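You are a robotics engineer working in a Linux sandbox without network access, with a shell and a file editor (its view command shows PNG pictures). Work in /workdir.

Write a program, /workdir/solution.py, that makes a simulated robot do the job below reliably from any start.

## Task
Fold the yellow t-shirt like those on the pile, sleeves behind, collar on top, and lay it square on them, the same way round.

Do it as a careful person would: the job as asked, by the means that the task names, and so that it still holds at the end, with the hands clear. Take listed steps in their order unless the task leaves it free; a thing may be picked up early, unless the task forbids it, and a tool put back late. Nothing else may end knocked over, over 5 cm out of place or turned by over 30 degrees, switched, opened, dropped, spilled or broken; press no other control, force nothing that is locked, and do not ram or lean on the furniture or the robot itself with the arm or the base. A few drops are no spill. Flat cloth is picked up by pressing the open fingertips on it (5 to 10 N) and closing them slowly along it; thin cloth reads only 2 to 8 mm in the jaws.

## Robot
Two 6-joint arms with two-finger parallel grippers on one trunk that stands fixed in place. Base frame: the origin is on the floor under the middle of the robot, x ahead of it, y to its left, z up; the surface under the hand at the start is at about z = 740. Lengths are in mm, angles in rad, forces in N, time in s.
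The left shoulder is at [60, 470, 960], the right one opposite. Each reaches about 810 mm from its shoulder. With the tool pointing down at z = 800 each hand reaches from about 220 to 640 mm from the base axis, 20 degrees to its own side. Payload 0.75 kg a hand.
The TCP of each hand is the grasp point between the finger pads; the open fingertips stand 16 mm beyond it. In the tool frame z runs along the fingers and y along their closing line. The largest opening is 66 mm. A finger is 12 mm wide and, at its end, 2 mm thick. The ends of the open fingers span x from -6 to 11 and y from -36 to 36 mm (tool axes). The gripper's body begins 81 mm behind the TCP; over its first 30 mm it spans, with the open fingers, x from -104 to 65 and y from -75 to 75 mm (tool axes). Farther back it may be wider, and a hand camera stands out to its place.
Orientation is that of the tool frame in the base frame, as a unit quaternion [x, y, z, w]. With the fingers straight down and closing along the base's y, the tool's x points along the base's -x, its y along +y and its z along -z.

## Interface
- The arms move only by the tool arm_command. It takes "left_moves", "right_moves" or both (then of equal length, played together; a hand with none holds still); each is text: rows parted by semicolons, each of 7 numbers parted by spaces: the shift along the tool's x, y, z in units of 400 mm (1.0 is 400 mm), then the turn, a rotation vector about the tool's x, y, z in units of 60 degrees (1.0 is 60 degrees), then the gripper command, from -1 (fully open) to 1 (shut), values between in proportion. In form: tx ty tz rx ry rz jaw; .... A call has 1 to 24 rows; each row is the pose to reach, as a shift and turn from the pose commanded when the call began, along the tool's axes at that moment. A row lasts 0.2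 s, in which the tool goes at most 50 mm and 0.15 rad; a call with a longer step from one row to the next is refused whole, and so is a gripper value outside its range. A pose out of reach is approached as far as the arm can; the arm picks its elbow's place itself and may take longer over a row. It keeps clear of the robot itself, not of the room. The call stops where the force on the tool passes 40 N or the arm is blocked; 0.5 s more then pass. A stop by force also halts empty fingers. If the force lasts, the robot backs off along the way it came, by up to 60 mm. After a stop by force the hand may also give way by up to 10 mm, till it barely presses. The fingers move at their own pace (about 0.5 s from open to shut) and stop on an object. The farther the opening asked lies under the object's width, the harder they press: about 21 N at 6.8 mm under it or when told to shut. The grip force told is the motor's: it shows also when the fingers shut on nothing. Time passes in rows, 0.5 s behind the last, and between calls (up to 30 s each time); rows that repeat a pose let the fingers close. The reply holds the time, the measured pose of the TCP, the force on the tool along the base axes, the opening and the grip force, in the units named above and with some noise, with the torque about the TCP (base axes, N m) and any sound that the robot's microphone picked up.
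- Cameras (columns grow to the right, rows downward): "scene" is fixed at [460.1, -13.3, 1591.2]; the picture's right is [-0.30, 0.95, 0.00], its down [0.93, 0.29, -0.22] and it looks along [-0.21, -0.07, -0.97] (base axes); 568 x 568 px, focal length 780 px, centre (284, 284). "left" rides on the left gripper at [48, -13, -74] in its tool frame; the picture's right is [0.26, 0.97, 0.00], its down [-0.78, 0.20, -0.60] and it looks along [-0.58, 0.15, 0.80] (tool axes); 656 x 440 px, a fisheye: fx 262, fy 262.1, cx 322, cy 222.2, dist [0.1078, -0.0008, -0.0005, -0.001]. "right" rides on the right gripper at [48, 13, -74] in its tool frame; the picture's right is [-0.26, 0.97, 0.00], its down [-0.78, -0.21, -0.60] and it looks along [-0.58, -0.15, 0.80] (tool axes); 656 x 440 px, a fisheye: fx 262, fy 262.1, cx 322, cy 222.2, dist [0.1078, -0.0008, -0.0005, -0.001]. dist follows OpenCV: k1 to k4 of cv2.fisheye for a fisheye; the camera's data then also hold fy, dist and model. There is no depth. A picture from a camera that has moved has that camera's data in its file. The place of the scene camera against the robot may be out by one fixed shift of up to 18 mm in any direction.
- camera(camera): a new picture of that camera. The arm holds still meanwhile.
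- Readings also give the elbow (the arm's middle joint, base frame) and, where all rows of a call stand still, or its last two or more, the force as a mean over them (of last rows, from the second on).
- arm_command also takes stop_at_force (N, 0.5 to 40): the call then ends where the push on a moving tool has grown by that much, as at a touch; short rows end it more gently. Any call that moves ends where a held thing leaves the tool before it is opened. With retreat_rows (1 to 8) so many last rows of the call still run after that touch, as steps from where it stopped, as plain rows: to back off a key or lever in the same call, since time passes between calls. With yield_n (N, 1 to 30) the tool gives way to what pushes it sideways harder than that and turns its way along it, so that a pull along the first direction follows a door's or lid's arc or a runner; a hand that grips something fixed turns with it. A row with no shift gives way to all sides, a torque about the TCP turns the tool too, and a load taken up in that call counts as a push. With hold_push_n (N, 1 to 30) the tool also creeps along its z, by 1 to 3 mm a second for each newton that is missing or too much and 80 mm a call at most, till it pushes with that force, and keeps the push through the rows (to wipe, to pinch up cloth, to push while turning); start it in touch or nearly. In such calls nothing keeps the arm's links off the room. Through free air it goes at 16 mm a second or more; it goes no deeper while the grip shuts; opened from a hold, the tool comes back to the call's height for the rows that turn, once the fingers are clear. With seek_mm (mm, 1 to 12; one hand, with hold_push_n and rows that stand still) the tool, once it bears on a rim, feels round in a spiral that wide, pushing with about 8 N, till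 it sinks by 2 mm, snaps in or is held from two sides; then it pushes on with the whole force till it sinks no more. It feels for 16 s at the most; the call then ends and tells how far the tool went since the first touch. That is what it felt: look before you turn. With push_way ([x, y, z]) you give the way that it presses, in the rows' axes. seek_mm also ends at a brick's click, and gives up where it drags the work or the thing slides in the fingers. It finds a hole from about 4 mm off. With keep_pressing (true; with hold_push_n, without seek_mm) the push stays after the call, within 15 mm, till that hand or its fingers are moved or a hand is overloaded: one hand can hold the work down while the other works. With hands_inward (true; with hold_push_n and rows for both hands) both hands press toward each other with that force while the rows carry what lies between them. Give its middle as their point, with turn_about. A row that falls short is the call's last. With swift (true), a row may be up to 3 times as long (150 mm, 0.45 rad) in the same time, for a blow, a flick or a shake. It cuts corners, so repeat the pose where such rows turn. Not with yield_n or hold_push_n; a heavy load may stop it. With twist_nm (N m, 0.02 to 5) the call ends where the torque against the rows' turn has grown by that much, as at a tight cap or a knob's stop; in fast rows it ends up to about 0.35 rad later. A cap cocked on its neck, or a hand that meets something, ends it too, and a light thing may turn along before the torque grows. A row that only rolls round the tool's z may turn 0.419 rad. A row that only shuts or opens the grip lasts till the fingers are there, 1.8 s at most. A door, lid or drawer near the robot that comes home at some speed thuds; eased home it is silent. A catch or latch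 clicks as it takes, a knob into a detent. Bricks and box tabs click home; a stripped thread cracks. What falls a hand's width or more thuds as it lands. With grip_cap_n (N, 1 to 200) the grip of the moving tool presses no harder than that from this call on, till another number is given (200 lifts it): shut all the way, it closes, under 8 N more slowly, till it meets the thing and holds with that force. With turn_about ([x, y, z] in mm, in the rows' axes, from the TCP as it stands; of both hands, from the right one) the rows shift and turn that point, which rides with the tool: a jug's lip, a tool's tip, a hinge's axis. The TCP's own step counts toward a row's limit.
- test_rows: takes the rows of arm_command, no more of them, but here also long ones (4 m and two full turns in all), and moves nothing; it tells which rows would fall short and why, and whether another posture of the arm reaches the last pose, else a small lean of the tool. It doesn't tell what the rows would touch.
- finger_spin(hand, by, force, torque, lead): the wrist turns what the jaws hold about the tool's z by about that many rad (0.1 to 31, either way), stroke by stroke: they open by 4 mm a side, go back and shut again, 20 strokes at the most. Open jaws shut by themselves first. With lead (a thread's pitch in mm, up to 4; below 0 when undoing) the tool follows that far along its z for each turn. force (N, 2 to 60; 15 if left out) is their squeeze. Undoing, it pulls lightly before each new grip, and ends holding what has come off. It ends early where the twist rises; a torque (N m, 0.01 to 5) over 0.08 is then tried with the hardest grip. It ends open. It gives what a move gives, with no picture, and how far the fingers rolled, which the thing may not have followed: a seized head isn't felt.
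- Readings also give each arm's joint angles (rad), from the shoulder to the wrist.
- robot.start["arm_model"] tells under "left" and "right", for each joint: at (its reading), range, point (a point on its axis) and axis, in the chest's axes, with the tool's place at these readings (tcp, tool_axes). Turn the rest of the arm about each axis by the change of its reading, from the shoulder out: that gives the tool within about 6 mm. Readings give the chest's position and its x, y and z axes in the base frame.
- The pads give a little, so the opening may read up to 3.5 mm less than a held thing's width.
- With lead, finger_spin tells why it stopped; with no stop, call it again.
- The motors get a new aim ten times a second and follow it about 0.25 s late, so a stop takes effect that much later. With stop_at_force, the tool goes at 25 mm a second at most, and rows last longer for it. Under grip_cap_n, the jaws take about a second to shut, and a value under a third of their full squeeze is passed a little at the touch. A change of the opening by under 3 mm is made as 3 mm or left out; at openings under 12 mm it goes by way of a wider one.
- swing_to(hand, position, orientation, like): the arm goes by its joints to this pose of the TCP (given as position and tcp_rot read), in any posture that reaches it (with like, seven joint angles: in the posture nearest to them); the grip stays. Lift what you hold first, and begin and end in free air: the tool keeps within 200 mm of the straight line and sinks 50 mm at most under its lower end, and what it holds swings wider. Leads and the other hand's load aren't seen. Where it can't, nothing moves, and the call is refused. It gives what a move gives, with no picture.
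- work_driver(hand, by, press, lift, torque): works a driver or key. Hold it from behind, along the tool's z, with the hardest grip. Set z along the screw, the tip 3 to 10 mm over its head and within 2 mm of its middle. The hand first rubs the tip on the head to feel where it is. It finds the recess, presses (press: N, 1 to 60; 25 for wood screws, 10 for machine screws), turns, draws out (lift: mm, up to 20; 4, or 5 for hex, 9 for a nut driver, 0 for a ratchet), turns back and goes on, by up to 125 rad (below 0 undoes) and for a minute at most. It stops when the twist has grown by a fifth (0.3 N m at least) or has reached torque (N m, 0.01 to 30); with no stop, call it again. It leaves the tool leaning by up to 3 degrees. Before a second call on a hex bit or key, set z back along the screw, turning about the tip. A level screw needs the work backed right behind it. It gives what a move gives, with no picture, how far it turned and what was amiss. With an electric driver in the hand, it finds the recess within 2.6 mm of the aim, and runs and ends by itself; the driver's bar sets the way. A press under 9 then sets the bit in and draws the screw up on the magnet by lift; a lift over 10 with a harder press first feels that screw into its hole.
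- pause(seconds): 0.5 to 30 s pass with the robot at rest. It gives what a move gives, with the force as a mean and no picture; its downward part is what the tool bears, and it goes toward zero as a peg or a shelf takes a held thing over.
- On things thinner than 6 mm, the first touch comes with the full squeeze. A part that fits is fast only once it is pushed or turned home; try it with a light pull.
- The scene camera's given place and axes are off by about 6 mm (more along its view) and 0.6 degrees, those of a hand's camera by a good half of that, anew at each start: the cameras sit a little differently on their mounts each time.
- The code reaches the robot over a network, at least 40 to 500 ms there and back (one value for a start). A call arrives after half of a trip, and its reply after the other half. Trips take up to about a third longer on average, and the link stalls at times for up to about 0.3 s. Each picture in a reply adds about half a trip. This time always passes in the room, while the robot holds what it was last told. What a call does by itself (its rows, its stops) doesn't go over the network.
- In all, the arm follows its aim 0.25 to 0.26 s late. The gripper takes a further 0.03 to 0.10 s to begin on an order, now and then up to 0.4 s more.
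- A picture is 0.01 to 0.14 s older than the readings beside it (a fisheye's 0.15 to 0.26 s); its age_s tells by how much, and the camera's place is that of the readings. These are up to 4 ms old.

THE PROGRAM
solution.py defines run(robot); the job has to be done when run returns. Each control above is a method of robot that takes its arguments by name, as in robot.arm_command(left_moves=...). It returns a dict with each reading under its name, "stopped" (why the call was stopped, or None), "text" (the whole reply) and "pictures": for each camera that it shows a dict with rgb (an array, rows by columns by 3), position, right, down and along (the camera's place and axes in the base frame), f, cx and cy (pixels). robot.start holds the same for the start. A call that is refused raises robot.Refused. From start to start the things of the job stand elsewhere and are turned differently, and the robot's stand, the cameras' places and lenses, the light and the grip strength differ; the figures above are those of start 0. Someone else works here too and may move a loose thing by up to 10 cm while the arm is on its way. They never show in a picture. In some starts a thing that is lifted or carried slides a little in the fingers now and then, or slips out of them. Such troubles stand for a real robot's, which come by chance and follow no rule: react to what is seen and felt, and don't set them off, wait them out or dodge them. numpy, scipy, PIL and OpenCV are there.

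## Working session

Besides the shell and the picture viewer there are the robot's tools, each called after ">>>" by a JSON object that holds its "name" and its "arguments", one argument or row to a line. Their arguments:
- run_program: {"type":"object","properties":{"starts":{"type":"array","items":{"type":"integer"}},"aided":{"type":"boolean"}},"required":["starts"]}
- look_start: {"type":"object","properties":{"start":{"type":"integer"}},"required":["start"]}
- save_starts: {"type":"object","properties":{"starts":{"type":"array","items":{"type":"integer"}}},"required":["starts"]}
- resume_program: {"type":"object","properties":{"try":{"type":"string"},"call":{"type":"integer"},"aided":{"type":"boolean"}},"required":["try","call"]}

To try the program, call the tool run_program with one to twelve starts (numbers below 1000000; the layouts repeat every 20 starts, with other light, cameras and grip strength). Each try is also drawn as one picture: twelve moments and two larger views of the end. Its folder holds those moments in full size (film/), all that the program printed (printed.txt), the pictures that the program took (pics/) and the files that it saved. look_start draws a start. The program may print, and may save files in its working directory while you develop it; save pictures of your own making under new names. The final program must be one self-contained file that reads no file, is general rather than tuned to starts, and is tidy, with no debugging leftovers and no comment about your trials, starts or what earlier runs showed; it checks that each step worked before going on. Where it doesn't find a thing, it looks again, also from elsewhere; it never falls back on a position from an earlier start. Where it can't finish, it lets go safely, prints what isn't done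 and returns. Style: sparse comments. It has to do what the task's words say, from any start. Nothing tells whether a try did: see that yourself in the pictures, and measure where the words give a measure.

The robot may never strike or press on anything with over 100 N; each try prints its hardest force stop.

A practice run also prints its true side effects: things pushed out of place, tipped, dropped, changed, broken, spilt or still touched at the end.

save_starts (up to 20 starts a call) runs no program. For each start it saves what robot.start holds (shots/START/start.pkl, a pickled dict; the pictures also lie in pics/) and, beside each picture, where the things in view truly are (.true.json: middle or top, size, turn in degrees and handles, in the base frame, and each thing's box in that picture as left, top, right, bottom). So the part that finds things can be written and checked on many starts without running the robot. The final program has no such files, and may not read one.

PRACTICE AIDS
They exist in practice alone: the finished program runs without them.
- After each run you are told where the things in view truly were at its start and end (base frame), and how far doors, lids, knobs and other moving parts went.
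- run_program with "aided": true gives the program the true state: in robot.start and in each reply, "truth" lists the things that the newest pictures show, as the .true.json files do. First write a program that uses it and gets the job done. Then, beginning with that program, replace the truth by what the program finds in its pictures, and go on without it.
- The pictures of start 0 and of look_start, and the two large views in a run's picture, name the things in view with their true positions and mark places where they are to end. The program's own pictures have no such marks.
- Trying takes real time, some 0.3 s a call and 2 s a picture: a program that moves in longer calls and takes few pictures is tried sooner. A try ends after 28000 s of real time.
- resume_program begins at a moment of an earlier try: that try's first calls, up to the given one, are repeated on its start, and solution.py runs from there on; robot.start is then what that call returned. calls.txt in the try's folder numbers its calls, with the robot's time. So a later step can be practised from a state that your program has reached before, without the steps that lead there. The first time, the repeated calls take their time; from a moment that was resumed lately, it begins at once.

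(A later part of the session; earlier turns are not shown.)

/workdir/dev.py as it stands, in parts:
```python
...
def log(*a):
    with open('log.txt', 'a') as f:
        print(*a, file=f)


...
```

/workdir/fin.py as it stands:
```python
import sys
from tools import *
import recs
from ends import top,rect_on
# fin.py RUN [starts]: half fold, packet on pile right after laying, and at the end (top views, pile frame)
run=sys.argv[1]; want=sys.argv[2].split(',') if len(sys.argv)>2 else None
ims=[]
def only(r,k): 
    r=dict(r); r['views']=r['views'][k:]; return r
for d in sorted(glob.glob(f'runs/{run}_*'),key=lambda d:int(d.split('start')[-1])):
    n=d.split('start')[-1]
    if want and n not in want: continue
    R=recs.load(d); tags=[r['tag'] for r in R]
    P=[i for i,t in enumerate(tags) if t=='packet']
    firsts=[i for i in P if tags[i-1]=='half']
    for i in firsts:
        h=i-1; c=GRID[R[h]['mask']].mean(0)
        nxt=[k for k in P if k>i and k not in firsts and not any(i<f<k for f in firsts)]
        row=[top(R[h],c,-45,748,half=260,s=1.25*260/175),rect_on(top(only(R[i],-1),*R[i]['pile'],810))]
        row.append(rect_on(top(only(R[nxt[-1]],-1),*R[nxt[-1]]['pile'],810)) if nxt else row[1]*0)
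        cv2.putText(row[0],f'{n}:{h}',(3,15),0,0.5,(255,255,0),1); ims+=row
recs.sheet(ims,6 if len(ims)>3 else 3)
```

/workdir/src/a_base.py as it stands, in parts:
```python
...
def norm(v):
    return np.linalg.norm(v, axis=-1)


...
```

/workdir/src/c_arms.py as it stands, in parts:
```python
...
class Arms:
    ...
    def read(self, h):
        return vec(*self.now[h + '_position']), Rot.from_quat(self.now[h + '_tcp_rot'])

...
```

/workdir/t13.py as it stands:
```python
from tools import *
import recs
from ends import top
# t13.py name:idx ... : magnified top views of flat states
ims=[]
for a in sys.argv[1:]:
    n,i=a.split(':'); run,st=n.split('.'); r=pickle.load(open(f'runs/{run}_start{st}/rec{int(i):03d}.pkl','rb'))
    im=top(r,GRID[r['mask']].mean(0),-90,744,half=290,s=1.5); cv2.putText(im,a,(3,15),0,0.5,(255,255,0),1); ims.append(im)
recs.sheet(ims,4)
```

```bash
cd /workdir && python fin.py 055 && for s in 52 53 54 55 56 57 58 59 60 61 62 63; do echo "== $s"; grep -E "half\?|packet:|FAULT|TROUBLE|\] halved|ODD" runs/055_start$s/log.txt | cut -c1-170; done
```

```text
== 52
[315.6 2196s] halved | l [498 367 747] d[ 4  1 -3] F[ 8 -2 -2] w1.7 | r [294 158 757] d[ 6 -1  7] F[-2 -5  3] w2.0
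   half? -47 skew 0.9 back [-151. -153. -155. -157. -159.] lengths [232. 247. 243. 248. 235.] hem 23 sides [[177.0, 192.0, 207.0], [167.0, 208.0, 179.0]] fault -6
   half? -47 skew 1.5 back [-151. -152. -154. -156. -160.] lengths [228. 247. 243. 245. 237.] hem 24 sides [[173.0, 191.0, 208.0], [166.0, 211.0, 181.0]] fault -6
   packet: ring [-19.  -3.] 2 collar [116.  -8.] box [-113. -107.] [137. 107.]
   FAULT 4
TROUBLE the shirt does not lie neatly on the pile
[670.8 3714s] halved | l [482 354 748] d[ 2  1 -2] F[ 9 -2  0] w4.3 | r [297 155 753] d[ 9 -4  4] F[ 0 -1  4] w4.0
   half? -47 skew 5.0 back [-137. -139. -145. -147. -151.] lengths [247. 250. 250. 241. 237.] hem 36 sides [[168.0, 207.0, 166.0], [184.0, 219.0, 208.0]] fault 5
TROUBLE the shirt is not halved evenly
TROUBLE late
== 53
[336.6 2318s] halved | l [491 362 747] d[ 3  3 -3] F[ 9 -3  0] w4.2 | r [291 160 759] d[ 3  1 10] F[-1  0  3] w1.9
   half? -48 skew 2.6 back [-132. -139. -140. -143. -145.] lengths [251. 259. 252. 248. 242.] hem 48 sides [[152.0, 166.0, 170.0], [184.0, 250.0, 205.0]] fault 17
TROUBLE the shirt is not halved evenly
   ODD stopped in row 6 (right hand): the force on the tool passed its limit at 40 N (the reading {'stopped in row 6 (right hand)': 'the force on the tool passed its limi
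[581.7 3531s] halved | l [488 352 748] d[ 4 -3 -2] F[ 7 -4 -2] w2.2 | r [294 160 757] d[6 0 8] F[ -4 -13   4] w2.6
   half? -47 skew -4.2 back [-148. -149. -151. -148. -147.] lengths [260. 262. 260. 252. 243.] hem 39 sides [[156.0, 179.0, 179.0], [172.0, 223.0, 191.0]] fault 8
TROUBLE the shirt is not halved evenly
TROUBLE late
== 54
[198.3 1514s] halved | l [493 357 750] d[ 5 -3  0] F[ 8 -2  1] w2.0 | r [292 159 754] d[ 4 -1  4] F[ 0 -1  3] w2.9
   half? -48 skew 0.4 back [-160. -165. -167. -169. -167.] lengths [241. 241. 239. 245. 229.] hem 2 sides [[174.0, 207.0, 158.0], [169.0, 208.0, 183.0]] fault -3
   half? -48 skew 0.3 back [-158. -164. -167. -169. -167.] lengths [239. 241. 241. 245. 228.] hem 5 sides [[174.0, 205.0, 162.0], [169.0, 206.0, 179.0]] fault -3
   packet: ring [-16.  -0.] 1 collar [118.   1.] box [-122. -108.] [131. 110.]
   FAULT 0
   packet: ring [-16.  -7.] -1 collar [118.  -7.] box [-122. -112.] [126. 108.]
   FAULT 0
== 55
TROUBLE the fingers hold nothing
   ODD None {'right hand out of reach, approached as far as the arm can': "row 1 (row 1: the arm can't take that pose from this posture; short by 0.0 mm and 0.07 rad)"}
   ODD stopped in row 6 (right hand): the force on the tool passed its limit at 40 N (the reading {'stopped in row 6 (right hand)': 'the force on the tool passed its limi
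   ODD stopped in row 1 (left hand): the held thing left the tool; the commanded pose is now the  {'stopped in row 1 (left hand)': 'the held thing left the tool; the comm
TROUBLE stopped in row 1 (left hand): the held thing left the tool; the commanded pose is now the measured one
TROUBLE late
== 56
   ODD stopped in row 4 (left hand): the held thing left the tool; the commanded pose is now the  {'stopped in row 4 (left hand)': 'the held thing left the tool; the comm
TROUBLE stopped in row 4 (left hand): the held thing left the tool; the commanded pose is now the measured one
[360.4 2367s] halved | l [487 370 748] d[-1  8 -2] F[ 9 -4 -1] w3.2 | r [297 158 751] d[ 9 -1  1] F[ -6 -19   4] w3.6
   half? -43 skew 1.5 back [-154. -157. -160. -159. -164.] lengths [239. 243. 243. 241. 232.] hem 14 sides [[164.0, 181.0, 168.0], [197.0, 249.0, 183.0]] fault -8
   half? -43 skew 0.6 back [-154. -159. -160. -161. -164.] lengths [239. 243. 241. 245. 230.] hem 12 sides [[164.0, 182.0, 169.0], [193.0, 250.0, 182.0]] fault -8
   ODD stopped in row 6 (left hand): the force on the tool passed its limit at 40 N (the readings {'stopped in row 6 (left hand)': 'the force on the tool passed its limit
   packet: ring [-19.  -0.] 3 collar [113.  -2.] box [-122. -103.] [129.  99.]
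   FAULT 0
   packet: ring [-19.   8.] -5 collar [112. -13.] box [-117. -104.] [139. 102.]
   FAULT 6
== 57
   ODD stopped in row 1 (left hand): the held thing left the tool; the commanded pose is now the  {'stopped in row 1 (left hand)': 'the held thing left the tool; the comm
TROUBLE stopped in row 1 (left hand): the held thing left the tool; the commanded pose is now the measured one
TROUBLE late
== 58
[324.5 2386s] halved | l [485 351 749] d[ 2 -4 -1] F[ 8 -3  0] w2.7 | r [295 160 754] d[6 0 5] F[1 0 4] w4.6
   half? -46 skew -2.7 back [-151. -153. -154. -153. -152.] lengths [245. 245. 245. 243. 243.] hem 22 sides [[172.0, 174.0, 181.0], [179.0, 232.0, 182.0]] fault -6
   half? -46 skew -2.8 back [-152. -153. -154. -153. -154.] lengths [245. 245. 245. 243. 245.] hem 22 sides [[171.0, 174.0, 181.0], [178.0, 232.0, 183.0]] fault -5
   packet: ring [-28.   1.] 2 collar [105.   9.] box [-115. -108.] [122. 112.]
   FAULT 0
   packet: ring [-30.  -0.] 3 collar [102.  10.] box [-118. -108.] [120. 108.]
   FAULT 0
== 59
[345.1 2315s] halved | l [497 362 748] d[ 3 -3 -2] F[10 -3  2] w2.9 | r [293 157 753] d[ 5 -2  4] F[ -6 -14   5] w2.3
   half? -46 skew -2.3 back [-147. -150. -151. -151. -150.] lengths [235. 239. 237. 241. 241.] hem 17 sides [[176.0, 215.0, 201.0], [182.0, 219.0, 186.0]] fault -6
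   half? -46 skew -2.5 back [-147. -150. -150. -151. -150.] lengths [234. 237. 237. 239. 241.] hem 17 sides [[176.0, 215.0, 201.0], [182.0, 217.0, 181.0]] fault -6
   packet: ring [-31.  -3.] 5 collar [106.  -6.] box [-130. -101.] [107. 101.]
   FAULT 0
   packet: ring [-23.   6.] 1 collar [109. -10.] box [-123.  -93.] [113. 102.]
   FAULT 0
== 60
[649.8 3949s] halved | l [487 356 747] d[ 2 -1 -2] F[ 8 -3 -1] w2.2 | r [291 159 755] d[3 0 6] F[ -5 -16   5] w3.6
   half? -48 skew -2.2 back [-150. -150. -151. -152. -153.] lengths [236. 239. 241. 241. 245.] hem 21 sides [[174.0, 214.0, 194.0], [181.0, 220.0, 176.0]] fault -7
   half? -48 skew -2.1 back [-149. -151. -152. -152. -152.] lengths [235. 239. 241. 241. 243.] hem 20 sides [[173.0, 212.0, 192.0], [177.0, 218.0, 177.0]] fault -7
   packet: ring [-28.  -2.] 2 collar [106.   4.] box [-117. -109.] [127. 106.]
   FAULT 0
   packet: ring [-28.  -6.] -1 collar [106.  -3.] box [-121. -107.] [126. 107.]
   FAULT 0
== 61
[543.2 3613s] halved | l [489 356 747] d[ 2 -3 -3] F[ 9 -3  0] w3.1 | r [290 159 757] d[ 2 -1  7] F[-2 -6  3] w2.6
   half? -46 skew -1.4 back [-148. -149. -150. -151. -153.] lengths [237. 238. 239. 239. 241.] hem 19 sides [[173.0, 212.0, 189.0], [195.0, 211.0, 181.0]] fault -8
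   half? -46 skew -1.8 back [-147. -148. -149. -150. -152.] lengths [235. 235. 237. 239. 241.] hem 18 sides [[175.0, 212.0, 187.0], [193.0, 212.0, 181.0]] fault -7
   packet: ring [-26.  -2.] -2 collar [109.   3.] box [-115. -110.] [128. 108.]
   FAULT 0
   packet: ring [-37.  -3.] -3 collar [96.  2.] box [-138. -107.] [117. 106.]
   FAULT 5
== 62
[445.4 2958s] halved | l [481 352 745] d[ 1  0 -5] F[ 8 -3 -2] w2.2 | r [291 157 754] d[ 3 -3  4] F[ -4 -11   4] w2.2
   half? -46 skew -0.1 back [-139. -144. -147. -147. -146.] lengths [237. 247. 254. 254. 243.] hem 39 sides [[154.0, 165.0, 173.0], [159.0, 213.0, 195.0]] fault 8
TROUBLE the shirt is not halved evenly
[754.4 4330s] halved | l [487 357 747] d[ 2  1 -3] F[ 9 -3  0] w3.1 | r [293 157 756] d[ 5 -2  6] F[2 3 4] w3.6
   half? -45 skew 0.2 back [-137. -141. -143. -143. -145.] lengths [243. 247. 247. 245. 245.] hem 36 sides [[163.0, 185.0, 170.0], [188.0, 249.0, 194.0]] fault 5
TROUBLE the shirt is not halved evenly
TROUBLE late
== 63
[258.3 1757s] halved | l [495 364 748] d[ 2 -1 -2] F[ 8 -3  1] w2.8 | r [293 161 756] d[5 1 6] F[1 0 3] w3.9
   half? -45 skew -2.7 back [-149. -150. -150. -150. -151.] lengths [241. 241. 241. 241. 239.] hem 22 sides [[173.0, 187.0, 185.0], [191.0, 212.0, 185.0]] fault -6
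   half? -46 skew -3.0 back [-149. -150. -150. -151. -151.] lengths [241. 241. 241. 241. 241.] hem 22 sides [[175.0, 187.0, 189.0], [186.0, 212.0, 185.0]] fault -5
   packet: ring [-31.  -6.] 0 collar [105.  -7.] box [-117. -106.] [119. 104.]
   FAULT 0
   packet: ring [-32.  -2.] -2 collar [104.  -9.] box [-119. -103.] [118. 102.]
   FAULT 0
```

View /workdir/v/m.png

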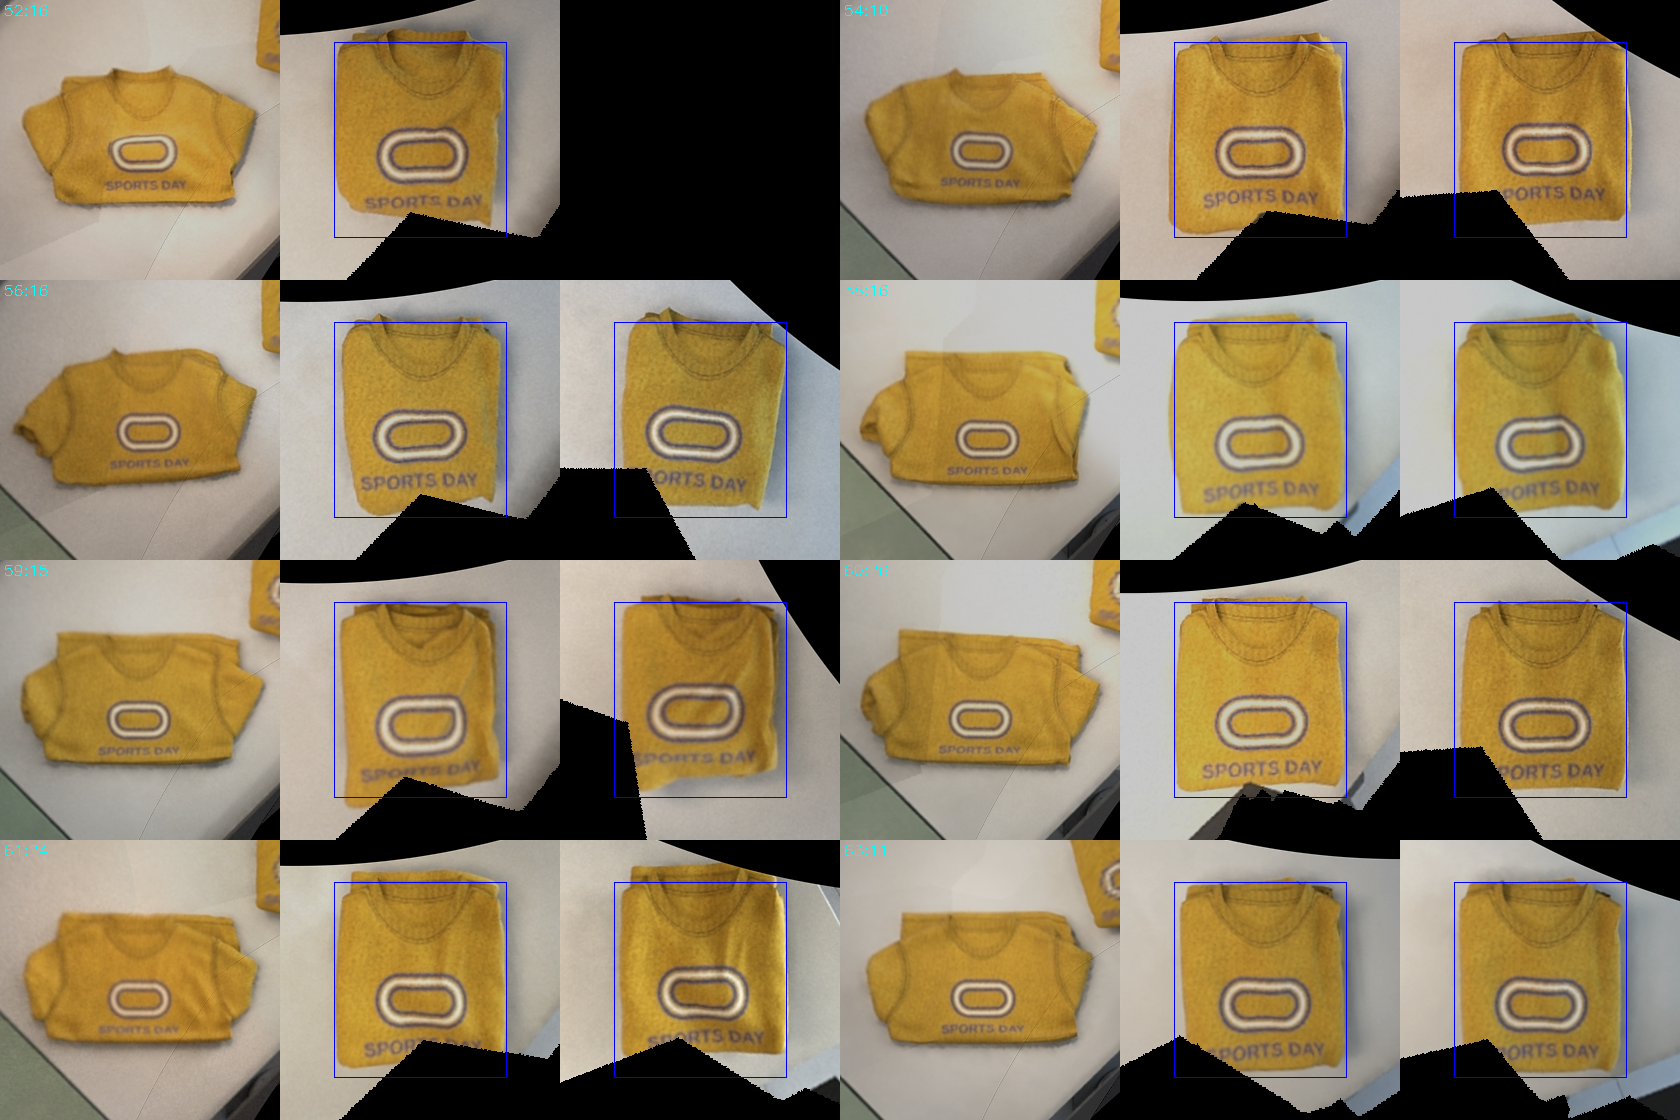

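```bash
cd /workdir && python recs.py 055 55,57 open,trail 9 0.54; cp v/m.png v/m1.png; python recs.py 055 60,61,62 open 8 0.6
```

```text
51
33
```

View /workdir/v/m1.png

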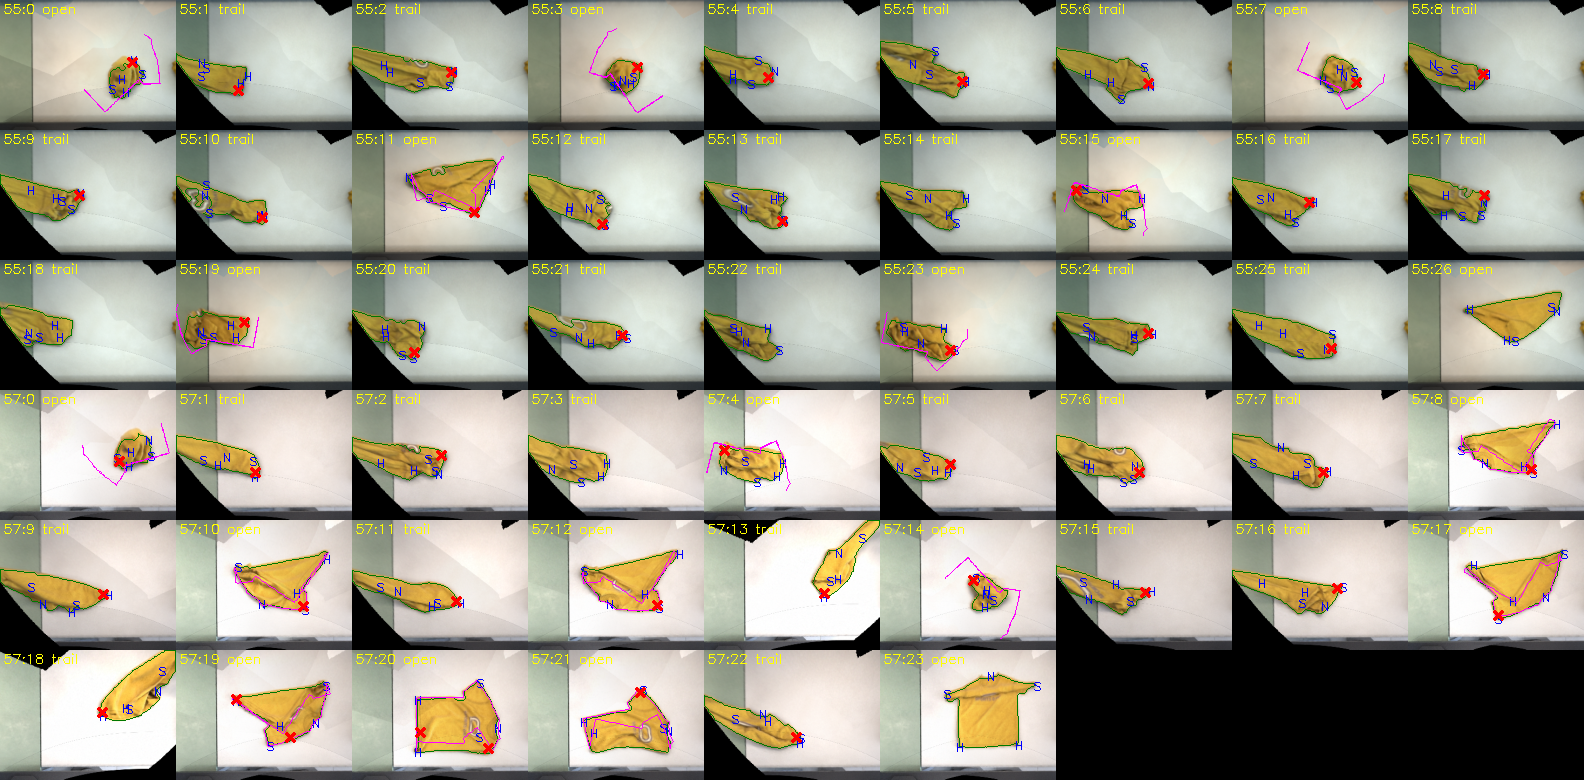

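View /workdir/v/m.png

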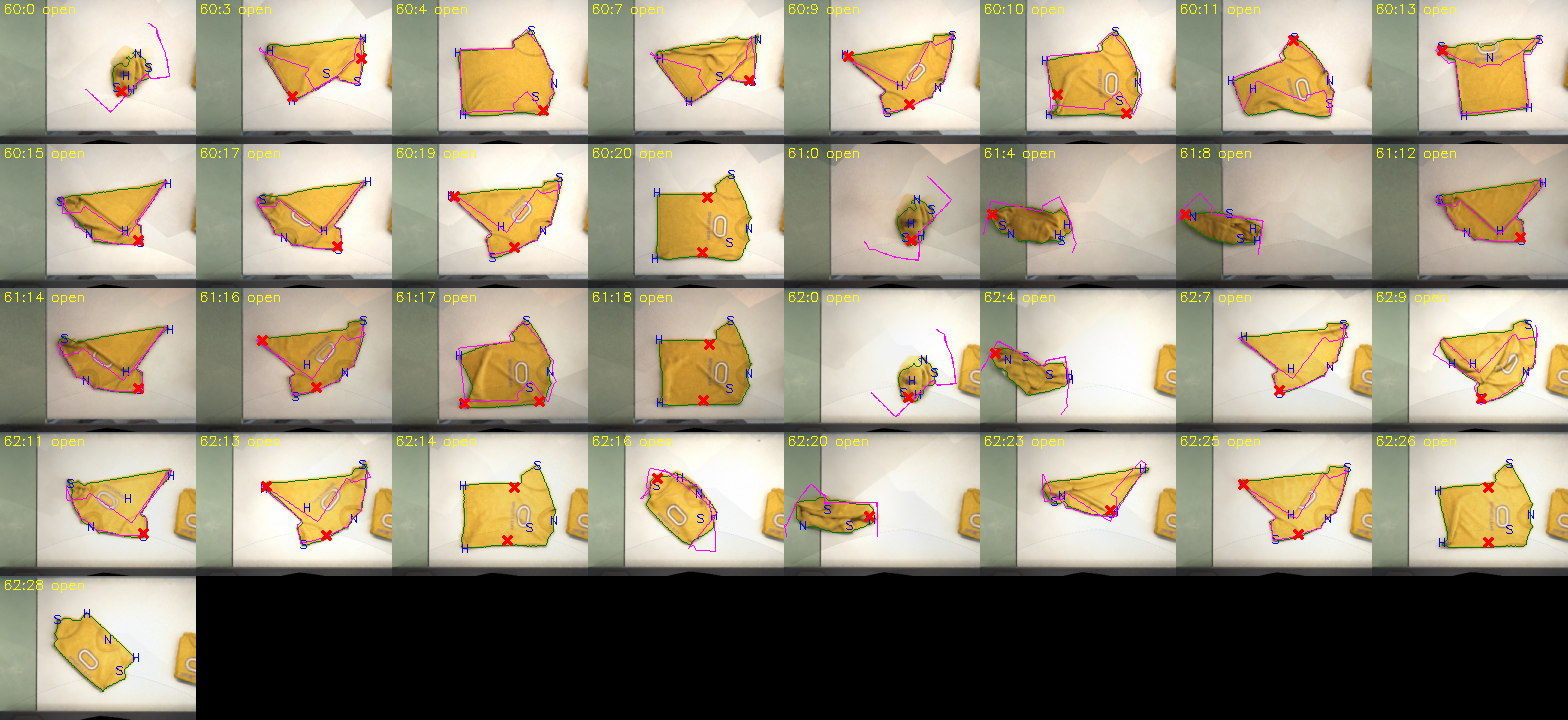

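```bash
cd /workdir && cat > hang.py <<'EOF'
import sys,re,glob,numpy as np,ast
nums=lambda x:[float(v) for v in re.findall(r'-?\d+\.?\d*',x)]
np.set_printoptions(linewidth=200,suppress=True,legacy='1.25')
def own(l):
    n=nums(l); return np.array(n[:15]).reshape(5,3)
for run in sys.argv[1:]:
  for d in sorted(glob.glob(f'runs/{run}_*')):
    L=open(d+'/log.txt').read().splitlines(); print(d[5:])
    for i,l in enumerate(L):
        if l.startswith('   lie'): print('   ',l[:80])
        if '] laid' in l or 'TROUBLE' in l: print('   ',l[:40])
        if l.startswith('   trail'):
            h=l.split()[1]; k=max(j for j in range(i) if '] hangs' in L[j]); m=max(j for j in range(i) if '] look' in L[j])
            part=L[k].split('|')[1 if h=='left' else 2]; p=np.array(nums(part)[:3]); w=nums(part)[-1]
            if not L[k+1].startswith('     own'): continue
            P=own(L[k+1]); dist=np.linalg.norm(P-p,axis=1); Q=own(L[m+1])
            s=[np.array(nums(x)) for x in re.findall(r'array\(\[([^\]]*)\]',l)]
            near=np.linalg.norm(Q[:,:2]-s[0],axis=1) if s else np.zeros(5)
            print(f"      {L[m].split()[3]:>2} {h[0]} w{w} HHSSN",dist.round().astype(int),'behind',l.split()[2],'spot->',near.round().astype(int),'n',len(s))
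EOF
python hang.py 055 | cut -c1-130 | head -230
```

```text
055_start52
       lie [270.  -1. 153. 449. 148.] misfit 2.058 shows False up True
       2 l w4.3 HHSSN [247 419 424  45 236] behind 297 spot-> [153  13  18 268 148] n 1
       3 l w5.0 HHSSN [260  16 343 491 438] behind 342 spot-> [300 334 100  96 136] n 1
       4 l w2.6 HHSSN [429 521 390  90 125] behind 401 spot-> [ 62  20 206 405 420] n 2
    [150.5 1105s] laid 559 room [340.0, 380.
       lie [ 51.   9.  95. 635.  91.] misfit 0.133 shows False up False
       6 l w2.0 HHSSN [541 374  17 507 262] behind 447 spot-> [ 21 188 423  82 347] n 2
    [198.9 1474s] laid 549 room [340.0, 380.
       lie [ 40.  72.  99. 620.  71.] misfit 0.047 shows True up True
       8 r w3.0 HHSSN [392 562 519   8 274] behind 455 spot-> [261  19 145 432 319] n 2
    [254.1 1848s] laid 554 room [340.0, 380.
       lie [319.  73. 101. 627.  59.] misfit 0.067 shows True up True
    [292.4 2072s] laid 402 room [465.0, 445.
    [399.0 2519s] laid [[267.0, -168.0, 805.
    TROUBLE the shirt does not lie neatly on
       lie [  83.   14. -109.  315.   30.] misfit 1.196 shows False up False
      22 l w4.0 HHSSN [338 488 452  12 229] behind 356 spot-> [215  18  35 334 216] n 1
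      23 l w2.6 HHSSN [537 365  29 499 254] behind 409 spot-> [ 27 181 369  57 215] n 2
    [555.6 3231s] laid 566 room [340.0, 380.
       lie [ 44.  57. 106. 604. 124.] misfit 0.067 shows True up True
      25 r w3.0 HHSSN [395 550 531   7 280] behind 443 spot-> [210  25  70 422 303] n 2
    [606.6 3442s] laid 570 room [340.0, 380.
       lie [319.  58.  98. 627.  57.] misfit 0.076 shows True up True
    [646.0 3607s] laid 402 room [465.0, 445.
    TROUBLE the shirt is not halved evenly
       lie [ 367.   -6. -133.  385.  266.] misfit 0.146 shows True up True
      30 l w4.0 HHSSN [357 513 459  16 223] behind 334 spot-> [228  24  76 323 184] n 1
      31 l w3.3 HHSSN [295  10  74 506 303] behind 354 spot-> [122 330 324  14 186] n 1
      32 l w3.6 HHSSN [364 532 503  14 261] behind 430 spot-> [246   6  57 409 291] n 2
    [786.5 4188s] laid 561 room [340.0, 380.
    TROUBLE late
055_start53
       lie [270.  -1. 135. 542. 290.] misfit 2.066 shows False up True
       2 l w5.8 HHSSN [247 409 406  40 217] behind 312 spot-> [212  67  41 284 182] n 1
       3 l w4.2 HHSSN [292  59  50 468 281] behind 288 spot-> [213 277 263  24 144] n 1
       4 l w2.2 HHSSN [385 525 392  14 143] behind 433 spot-> [213  26 224 404 405] n 2
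    [160.8 1071s] laid 568 room [340.0, 380.
       lie [ 50.   9.  94. 636.  85.] misfit 0.065 shows False up False
       6 l w3.0 HHSSN [524 356   3 487 249] behind 385 spot-> [ 29 155 363  98 248] n 2
    [212.1 1502s] laid 547 room [340.0, 380.
       lie [ 42.  53.  98. 618.  64.] misfit 0.047 shows True up True
       8 r w2.6 HHSSN [382 538 502  14 268] behind 403 spot-> [224  40  99 385 256] n 2
    [266.9 1875s] laid 563 room [340.0, 380.
       lie [313.  83.  97. 645.  55.] misfit 0.110 shows True up True
    [306.4 2122s] laid 402 room [465.0, 445.
    TROUBLE the shirt is not halved evenly
       lie [  6.  -9. 225. 392. 275.] misfit 0.153 shows True up True
      13 l w3.0 HHSSN [364 525 492  17 260] behind 378 spot-> [132  20 112 352 177] n 2
    [409.1 2669s] laid 569 room [340.0, 380.
       lie [ 43.  59.  97. 632.  82.] misfit 0.046 shows False up False
      15 l w2.4 HHSSN [534 375  12 505 266] behind 399 spot-> [ 27 195 386  85 321] n 2
    [462.3 3018s] laid 558 room [340.0, 380.
       lie [ 45.  53.  98. 619.  71.] misfit 0.042 shows True up True
      17 r w2.9 HHSSN [379 535 505  14 270] behind 383 spot-> [117  61 125 373 236] n 2
    [516.8 3291s] laid 539 room [340.0, 380.
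       lie [313.  92. 102. 632.  98.] misfit 0.098 shows True up True
    [556.0 3444s] laid 402 room [465.0, 445.
    TROUBLE the shirt is not halved evenly
       lie [  -2.   22. -140.  391.  270.] misfit 0.204 shows True up True
      22 l w3.4 HHSSN [331 201 174 356 226] behind 206 spot-> [ 13  84 130 150  59] n 1
      23 l w2.2 HHSSN [ 10 324 568 384 495] behind 450 spot-> [424 210  27 223 149] n 2
    [672.9 3912s] laid 552 room [340.0, 380.
       lie [317.  55.  99. 607.  73.] misfit 0.073 shows False up False
      25 r w2.4 HHSSN [375 535 508   6 253] behind 410 spot-> [150  34 102 393 264] n 2
    [723.2 4131s] laid 562 room [340.0, 380.
    TROUBLE late
055_start54
       lie [270.  -1. 128. 517.  35.] misfit 2.364 shows False up True
       2 l w6.8 HHSSN [447 423 201 245  22] behind 208 spot-> [ 60  28 116 112 204] n 1
       3 l w3.5 HHSSN [262  17 367 497 454] behind 356 spot-> [251 342 250 142  67] n 2
    [132.1 944s] laid 550 room [340.0, 380.0
       lie [320.  59.  97. 627.  80.] misfit 0.076 shows True up True
    [172.6 1338s] laid 402 room [465.0, 445.
    [270.5 1820s] laid [[252.0, -178.0, 805.
055_start55
       lie [270.  -1. 133. 508.  12.] misfit 2.186 shows False up True
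       1 l w4.8 HHSSN [264 189 121 251  20] behind 240 spot-> [ 42  94 222 216 254] n 1
       2 l w2.3 HHSSN [135 209 472 422 522] behind 414 spot-> [381 343  79 183  13] n 2
    TROUBLE the fingers hold nothing
       lie [ 90.   1.  34. 506.  27.] misfit 2.332 shows False up False
       4 l w5.5 HHSSN [183  80 276 335 321] behind 236 spot-> [205 201 114 103  44] n 1
       5 l w3.1 HHSSN [441 478 269 182  29] behind 339 spot-> [ 17  10 223 188 292] n 1
       6 l w2.5 HHSSN [ 78 238 479 393 499] behind 394 spot-> [344 211  96 176  19] n 2
    TROUBLE stopped in row 1 (left hand): th
       lie [270.  -1.  68. 525.   3.] misfit 1.815 shows False up True
       8 l w5.2 HHSSN [440 342  76 313  99] behind 290 spot-> [ 21  86 242 164 286] n 1
       9 l w4.4 HHSSN [ 42 233 460 337 418] behind 304 spot-> [274 135  97  89  14] n 1
      10 l w2.9 HHSSN [489 454 166 267  14] behind 366 spot-> [ 20  14 358 297 346] n 2
    [346.0 2775s] laid 554 room [340.0, 380.
       lie [125.  -2. 101. 652.  84.] misfit 0.138 shows False up True
      12 l w2.3 HHSSN [137 178 436 418 437] behind 312 spot-> [208 203  19 140 118] n 1
      13 l w3.4 HHSSN [477 350  24 462 238] behind 329 spot-> [138 134 296  14 224] n 1
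      14 l w4.2 HHSSN [350 517 493  25 254] behind 336 spot-> [107  34 117 304 202] n 1
       lie [  90.    1. -108.  324.  378.] misfit 0.581 shows False up False
      16 l w5.7 HHSSN [339 498 459  36 210] behind 304 spot-> [141  23 142 272 219] n 1
      17 l w5.0 HHSSN [209  70 375 461 438] behind 288 spot-> [253 217 115 173  40] n 1
      18 l w4.2 HHSSN [420 428 264 213  52] behind 250 spot-> [102  82 250 188 233] n 1
       lie [ 90.   1.  80. 569. 414.] misfit 0.591 shows False up False
      20 l w6.7 HHSSN [124  95 408 399 402] behind 253 spot-> [182 206  38  67 147] n 1
      21 l w3.8 HHSSN [520 355  37 469 222] behind 397 spot-> [ 26 184 387  27 247] n 2
      22 l w4.2 HHSSN [ 66 348 495  23 245] behind 288 spot-> [231 129  23 261 173] n 1
       lie [270.  -0.  79. 511. 380.] misfit 0.649 shows False up True
      24 l w3.8 HHSSN [520 356  26 492 251] behind 379 spot-> [ 26  80 343  81 317] n 2
      25 l w2.1 HHSSN [ 28 298 546 404 524] behind 439 spot-> [425 284  74 174  31] n 2
    [691.1 4445s] laid 568 room [340.0, 380.
    TROUBLE late
055_start56
       lie [270.  -1. 130. 552.  86.] misfit 2.162 shows False up True
       1 l w6.8 HHSSN [253 418 416  28 230] behind 331 spot-> [190  21  30 302 218] n 1
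       2 l w4.0 HHSSN [305  20 357 514 463] behind 374 spot-> [279 360 105 213  29] n 2
    TROUBLE stopped in row 4 (left hand): th
       lie [269.   2.  90. 550. 311.] misfit 0.275 shows True up True
       4 l w2.8 HHSSN [373 540 504  21 262] behind 418 spot-> [118  35  77 387 238] n 2
    [177.2 1169s] laid 546 room [340.0, 380.
       lie [ 46.  91. 102. 641.  77.] misfit 0.101 shows False up False
       6 l w2.8 HHSSN [532 386  21 508 266] behind 432 spot-> [ 29 141 403  82 297] n 2
    [231.0 1566s] laid 560 room [340.0, 380.
       lie [ 43.  38. 102. 627.  88.] misfit 0.054 shows True up True
       8 r w2.8 HHSSN [377 523 514   6 281] behind 397 spot-> [150  21  66 377 272] n 2
    [288.4 1953s] laid 569 room [340.0, 380.
       lie [316.  62.  95. 629.  38.] misfit 0.107 shows True up True
    [332.1 2215s] laid 402 room [465.0, 445.
    [461.3 2689s] laid [[260.0, -175.0, 805.
055_start57
       lie [ 90.   1. 105. 602. -27.] misfit 2.082 shows False up False
       1 l w7.2 HHSSN [253 410 407  43 223] behind 317 spot-> [216  29  57 295 179] n 1
       2 l w3.6 HHSSN [300  45 338 503 461] behind 353 spot-> [178 343  79  98 110] n 1
       3 l w3.6 HHSSN [395 468 346 143 102] behind 294 spot-> [ 60  21 154 171 296] n 1
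       lie [  90.    1. -104.  335.  407.] misfit 0.585 shows False up False
       5 l w3.2 HHSSN [367 415 329 135 115] behind 255 spot-> [ 91  45 137 189 284] n 1
       6 l w3.6 HHSSN [134  68 384 417 447] behind 338 spot-> [271 294  48 101  45] n 1
       7 l w3.2 HHSSN [513 374  58 431 183] behind 381 spot-> [ 24 155 391 103 275] n 2
    [249.3 1824s] laid 570 room [340.0, 380.
       lie [135. -16. 100. 642. 109.] misfit 0.131 shows False up True
       9 l w2.8 HHSSN [387 547 515  13 268] behind 432 spot-> [205  29 166 407 344] n 2
    [304.1 2133s] laid 562 room [340.0, 380.
       lie [134. -33. 100. 626.  76.] misfit 0.085 shows False up True
      11 l w2.8 HHSSN [534 373  10 499 260] behind 450 spot-> [ 25 142 427 108 331] n 2
    [358.8 2425s] laid 572 room [340.0, 380.
       lie [ 42.  41. 103. 616.  96.] misfit 0.051 shows True up True
      13 r w3.2 HHSSN [376 522 507  14 268] behind 392 spot-> [106  21  76 372 235] n 2
    TROUBLE stopped in row 1 (left hand): th
       lie [  90.    1. -138.  353.  132.] misfit 2.199 shows False up False
      15 l w6.4 HHSSN [476 344  14 369 126] behind 361 spot-> [ 35 173 346  95 315] n 1
      16 l w2.4 HHSSN [ 17 322 547 386 501] behind 443 spot-> [424 183  32 214 126] n 2
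    [509.4 3258s] laid 561 room [340.0, 380.
       lie [321.  50.  99. 621.  65.] misfit 0.066 shows False up False
      18 r w1.6 HHSSN [380 542 510  11 253] behind 410 spot-> [131  26 152 402 329] n 2
    [562.4 3468s] laid 556 room [340.0, 380.
       lie [317.  43.  99. 627.  59.] misfit 0.054 shows True up True
    [604.1 3631s] laid 402 room [465.0, 445.
       lie [ 89. 127. -91. 284.  60.] misfit 0.052 shows True up True
    [648.0 3812s] laid 402 room [465.0, 445.
       lie [ 78.  48. -90. 298.  80.] misfit 0.088 shows True up True
      22 l w3.2 HHSSN [366 540 513  34 277] behind 398 spot-> [189  36  27 356 229] n 2
    [709.3 4075s] laid 560 room [340.0, 380.
    TROUBLE late
055_start58
       lie [270.  -0. 137. 533.  84.] misfit 2.256 shows False up False
       1 l w6.5 HHSSN [243 402 404   6 217] behind 336 spot-> [211  14  86 321 218] n 1
       2 l w4.4 HHSSN [276  11 350 507 440] behind 342 spot-> [174 334  84  19  48] n 1
       3 l w2.5 HHSSN [379 542 507  16 261] behind 424 spot-> [235  18  39 401 250] n 2
    [148.6 1097s] laid 561 room [340.0, 380.
       lie [ 41.  57. 100. 612.  78.] misfit 0.052 shows False up False
       5 l w2.7 HHSSN [539 377   7 513 261] behind 430 spot-> [ 14 160 418 146 313] n 2
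    [202.1 1509s] laid 556 room [340.0, 380.
       lie [ 43.  41. 101. 620.  86.] misfit 0.047 shows True up True
       7 r w2.9 HHSSN [384 547 522  18 281] behind 445 spot-> [216  18 130 432 349] n 2
    [255.3 1907s] laid 551 room [340.0, 380.
       lie [317.  67.  97. 627.  43.] misfit 0.067 shows True up True
    [298.2 2189s] laid 402 room [465.0, 445.
    [432.6 2751s] laid [[252.0, -182.0, 805.
055_start59
       lie [270.  -1. 140. 550.  78.] misfit 2.204 shows False up True
       1 l w5.5 HHSSN [460 444 219 266  13] behind 216 spot-> [  8  31 122 121 211] n 1
       2 l w2.9 HHSSN [270  31 374 507 453] behind 363 spot-> [265 360 253  14 229] n 1
       3 l w3.1 HHSSN [377 538 515  14 270] behind 422 spot-> [205  16 111 395 234] n 2
    [156.6 1129s] laid 550 room [340.0, 380.
       lie [ 42.  71.  99. 614.  76.] misfit 0.058 shows False up False
       5 l w3.4 HHSSN [556 388   9 517 264] behind 448 spot-> [ 24 233 432 183 287] n 2
    [212.1 1508s] laid 575 room [340.0, 380.
       lie [ 44.  44. 100. 616.  94.] misfit 0.051 shows True up True
       7 r w3.1 HHSSN [395 555 514  15 282] behind 447 spot-> [253  30 160 426 341] n 2
    [269.2 1878s] laid 550 room [340.0, 380.
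       lie [318.  73. 100. 630.  57.] misfit 0.066 shows True up True
    [312.5 2130s] laid 402 room [465.0, 445.
    [449.9 2727s] laid [[267.0, -175.0, 805.
055_start60
       lie [270.  -1. 137. 571.  61.] misfit 2.209 shows False up True
       1 l w5.3 HHSSN [242 402 394  19 207] behind 334 spot-> [220  13  51 319 237] n 1
       2 l w2.7 HHSSN [291  21 370 516 478] behind 393 spot-> [279 366  97 126  13] n 2
    [111.3 814s] laid 543 room [340.0, 380.0
       lie [245.  37.  96. 640.  55.] misfit 0.078 shows False up True
    [154.2 1114s] laid 402 room [465.0, 445.
       lie [ 90. 155. -89. 277.  67.] misfit 0.041 shows False up False
       5 l w3.2 HHSSN [413 514 374  75 112] behind 322 spot-> [ 68  19  62 279 274] n 1
       6 l w2.7 HHSSN [291  15 367 529 489] behind 375 spot-> [200 359 131 118  65] n 2
    [233.4 1710s] laid 562 room [340.0, 380.
       lie [244.  39.  99. 632.  58.] misfit 0.070 shows False up False
       8 r w2.7 HHSSN [367 528 509  11 260] behind 427 spot-> [217  20 141 414 338] n 2
    [284.1 2057s] laid 566 room [340.0, 380.
       lie [321.  71. 102. 618.  68.] misfit 0.051 shows True up True
    [322.7 2305s] laid 402 room [465.0, 445.
       lie [ 85. 141. -90. 274.  70.] misfit 0.090 shows True up True
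    [371.0 2552s] laid 402 room [465.0, 445.
       lie [ 69.  87. -93. 281.  96.] misfit 0.086 shows True up True
      12 l w3.2 HHSSN [364 543 489  19 260] behind 368 spot-> [136  87  23 336 222] n 2
    [430.8 2923s] laid 555 room [340.0, 380.
       lie [180. 113.  96. 636.  68.] misfit 0.075 shows True up True
      14 l w3.4 HHSSN [342 514 471  13 240] behind 430 spot-> [162  29 158 422 283] n 2
    [483.8 3175s] laid 562 room [340.0, 380.
       lie [ 46.  36.  99. 622.  92.] misfit 0.080 shows False up False
      16 l w2.6 HHSSN [543 372   9 507 264] behind 427 spot-> [ 25 108 410 139 330] n 2
    [534.1 3410s] laid 558 room [340.0, 380.
       lie [ 43.  58.  98. 620.  85.] misfit 0.036 shows True up True
      18 r w4.2 HHSSN [397 562 521   9 280] behind 476 spot-> [266  27 126 453 345] n 2
    [584.8 3635s] laid 575 room [340.0, 380.
       lie [318.  67.  97. 626.  70.] misfit 0.060 shows True up True
    [624.0 3845s] laid 402 room [465.0, 445.
    [729.5 4188s] laid [[258.0, -183.0, 805.
055_start61
       lie [ 90.   1. 135. 524.  91.] misfit 2.189 shows False up False
       1 l w4.4 HHSSN [245 425 418  38 226] behind 304 spot-> [168  21  95 298 161] n 1
       2 l w3.1 HHSSN [243  41 380 484 452] behind 335 spot-> [268 316 177  52 118] n 1
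       3 l w4.7 HHSSN [385 506 407  61 155] behind 308 spot-> [ 60  26  65 276 268] n 1
       lie [  90.    0. -102.  347.  403.] misfit 0.507 shows False up False
       5 l w4.9 HHSSN [374 485 386  68 137] behind 349 spot-> [ 94  70 163 359 344] n 1
       6 l w4.9 HHSSN [185  70 390 446 441] behind 324 spot-> [255 269  54 104  27] n 1
       7 l w3.1 HHSSN [501 456 204 292  19] behind 278 spot-> [ 27  55 169  85 249] n 1
```

```bash
cd /workdir && for s in 52 53 54 56 57 58 59 60 61 62 63; do echo "== $s"; grep -v "^     own" runs/055_start$s/log.txt | grep -A5 "laid 402" | grep -E "look|ring|edge|flat" | sed -E 's/\| l .*//' | awk '/look/{printf "\n"} {printf "%s ",$0}' | sed -E 's/ +/ /g' | cut -c1-250; echo; done | grep -v "^$"; python t13.py 055.57:20 055.60:10 055.61:17 055.60:4 055.53:10 055.53:19 055.62:14 055.62:26 055.52:27 055.54:5 055.58:9 055.63:7
```

```text
== 52
[299.3 2098s] look 10 open area 160 ring [439. -15.] -89 share 1.00 collar [134. -6.] 0.049 edge 0.017 edge 0.017 flat? -95 ring -89 across -161 180 sleeves -155 278 hem [-227. -242. -251.] top [207. 220. 214.] 
[653.7 3631s] look 27 open area 151 ring [432. -11.] -91 share 1.00 collar [136. -5.] 0.048 edge 0.030 edge 0.030 flat? -92 ring -91 across -161 160 sleeves -159 271 hem [-231. -222. -231.] top [210. 220. 208.] 
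== 53
[318.8 2179s] look 10 open area 152 ring [419. 6.] -91 share 1.00 collar [136. -1.] 0.053 edge 0.033 edge 0.033 flat? -91 ring -91 across -157 171 sleeves -155 265 hem [-224. -220. -216.] top [214. 243. 223.] 
[564.1 3463s] look 19 open area 150 ring [430. -19.] -95 share 1.00 collar [136. 3.] 0.051 edge 0.016 edge 0.016 flat? -94 ring -95 across -155 164 sleeves -157 267 hem [-235. -230. -233.] top [204. 218. 204.] 
== 54
[180.5 1376s] look 5 open area 153 ring [431. -37.] -98 share 0.98 collar [132. -3.] 0.038 edge 0.021 edge 0.021 flat? -98 ring -98 across -166 165 sleeves -158 268 hem [-246. -249. -246.] top [196. 204. 196.] 
== 56
[341.2 2246s] look 10 open area 155 ring [435. -21.] -94 share 1.00 collar [136. -5.] 0.050 edge 0.013 edge 0.013 flat? -97 ring -94 across -162 173 sleeves -149 269 hem [-234. -237. -237.] top [209. 221. 210.] 
== 57
[612.4 3650s] look 20 open area 139 ring [421. -35.] -90 share 0.92 collar [128. -16.] 0.044 edge 0.031 edge 0.031 flat? -94 ring -90 across -136 151 sleeves -138 253 hem [-229. -244. -251.] top [194. 202. 189.] 
[661.2 3857s] look 21 open area 106 ring [384. -6.] -85 share 0.98 collar [132. -6.] 0.041 edge 0.027 edge 0.027 flat? -83 ring -85 across -70 136 sleeves -96 242 hem [ 116. -245. -256.] top [199. 206. 185.] 
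== 58
[306.4 2216s] look 9 open area 154 ring [432. -16.] -89 share 1.00 collar [136. -9.] 0.044 edge 0.028 edge 0.028 flat? -96 ring -89 across -151 176 sleeves -140 276 hem [-232. -237. -249.] top [204. 220. 211.] 
== 59
[326.0 2192s] look 9 open area 160 ring [439. -22.] -94 share 1.00 collar [138. 3.] 0.052 edge 0.021 flat? -94 ring -94 across -174 163 sleeves -175 272 hem [-237. -237. -247.] top [207. 215. 205.] 
== 60
[162.9 1152s] look 4 open area 156 ring share 0.00 
[335.9 2365s] look 10 open area 141 ring [427. -11.] -92 share 1.00 collar [136. 4.] 0.053 edge 0.022 edge 0.022 flat? -92 ring -92 across -156 163 sleeves -158 265 hem [-191. -228. -252.] top [199. 211. 198.] 
[384.0 2606s] look 11 open area 126 ring [400. 11.] -76 share 1.00 collar [138. 4.] 0.055 edge 0.024 edge 0.024 flat? -76 ring -76 across -96 168 sleeves -146 271 hem [ 17. -240. -257.] top [206. 218. 203.] 
[632.5 3869s] look 20 open area 155 ring [434. -15.] -92 share 1.00 collar [136. -5.] 0.051 edge 0.032 edge 0.032 flat? -96 ring -92 across -153 170 sleeves -159 270 hem [-229. -237. -250.] top [211. 220. 209.] 
== 61
[476.8 3302s] look 17 open area 139 ring [423. -2.] -88 share 1.00 collar [136. -3.] 0.051 edge 0.024 edge 0.024 flat? -91 ring -88 across -163 203 sleeves -156 258 hem [-181. -201. -199.] top [206. 220. 212.] 
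[524.2 3515s] look 18 open area 150 ring [423. -20.] -92 share 1.00 collar [136. -6.] 0.049 edge 0.026 edge 0.026 flat? -96 ring -92 across -164 166 sleeves -154 271 hem [-210. -227. -246.] top [204. 218. 207.] 
== 62
[426.6 2858s] look 14 open area 148 ring [426. -13.] -91 share 0.93 collar [134. -14.] 0.042 edge 0.039 edge 0.039 flat? -97 ring -91 across -147 170 sleeves -140 271 hem [-217. -226. -240.] top [214. 232. 212.] 
[735.7 4235s] look 26 open area 145 ring [425. -7.] -89 share 1.00 collar [136. 1.] 0.043 edge 0.015 edge 0.015 flat? -91 ring -89 across -153 171 sleeves -149 268 hem [-201. -220. -242.] top [207. 221. 214.] 
== 63
[239.8 1606s] look 7 open area 155 ring [430. -23.] -89 share 1.00 collar [136. -14.] 0.053 edge 0.014 edge 0.014 flat? -96 ring -89 across -158 179 sleeves -151 281 hem [-234. -241. -254.] top [205. 215. 203.] 
```

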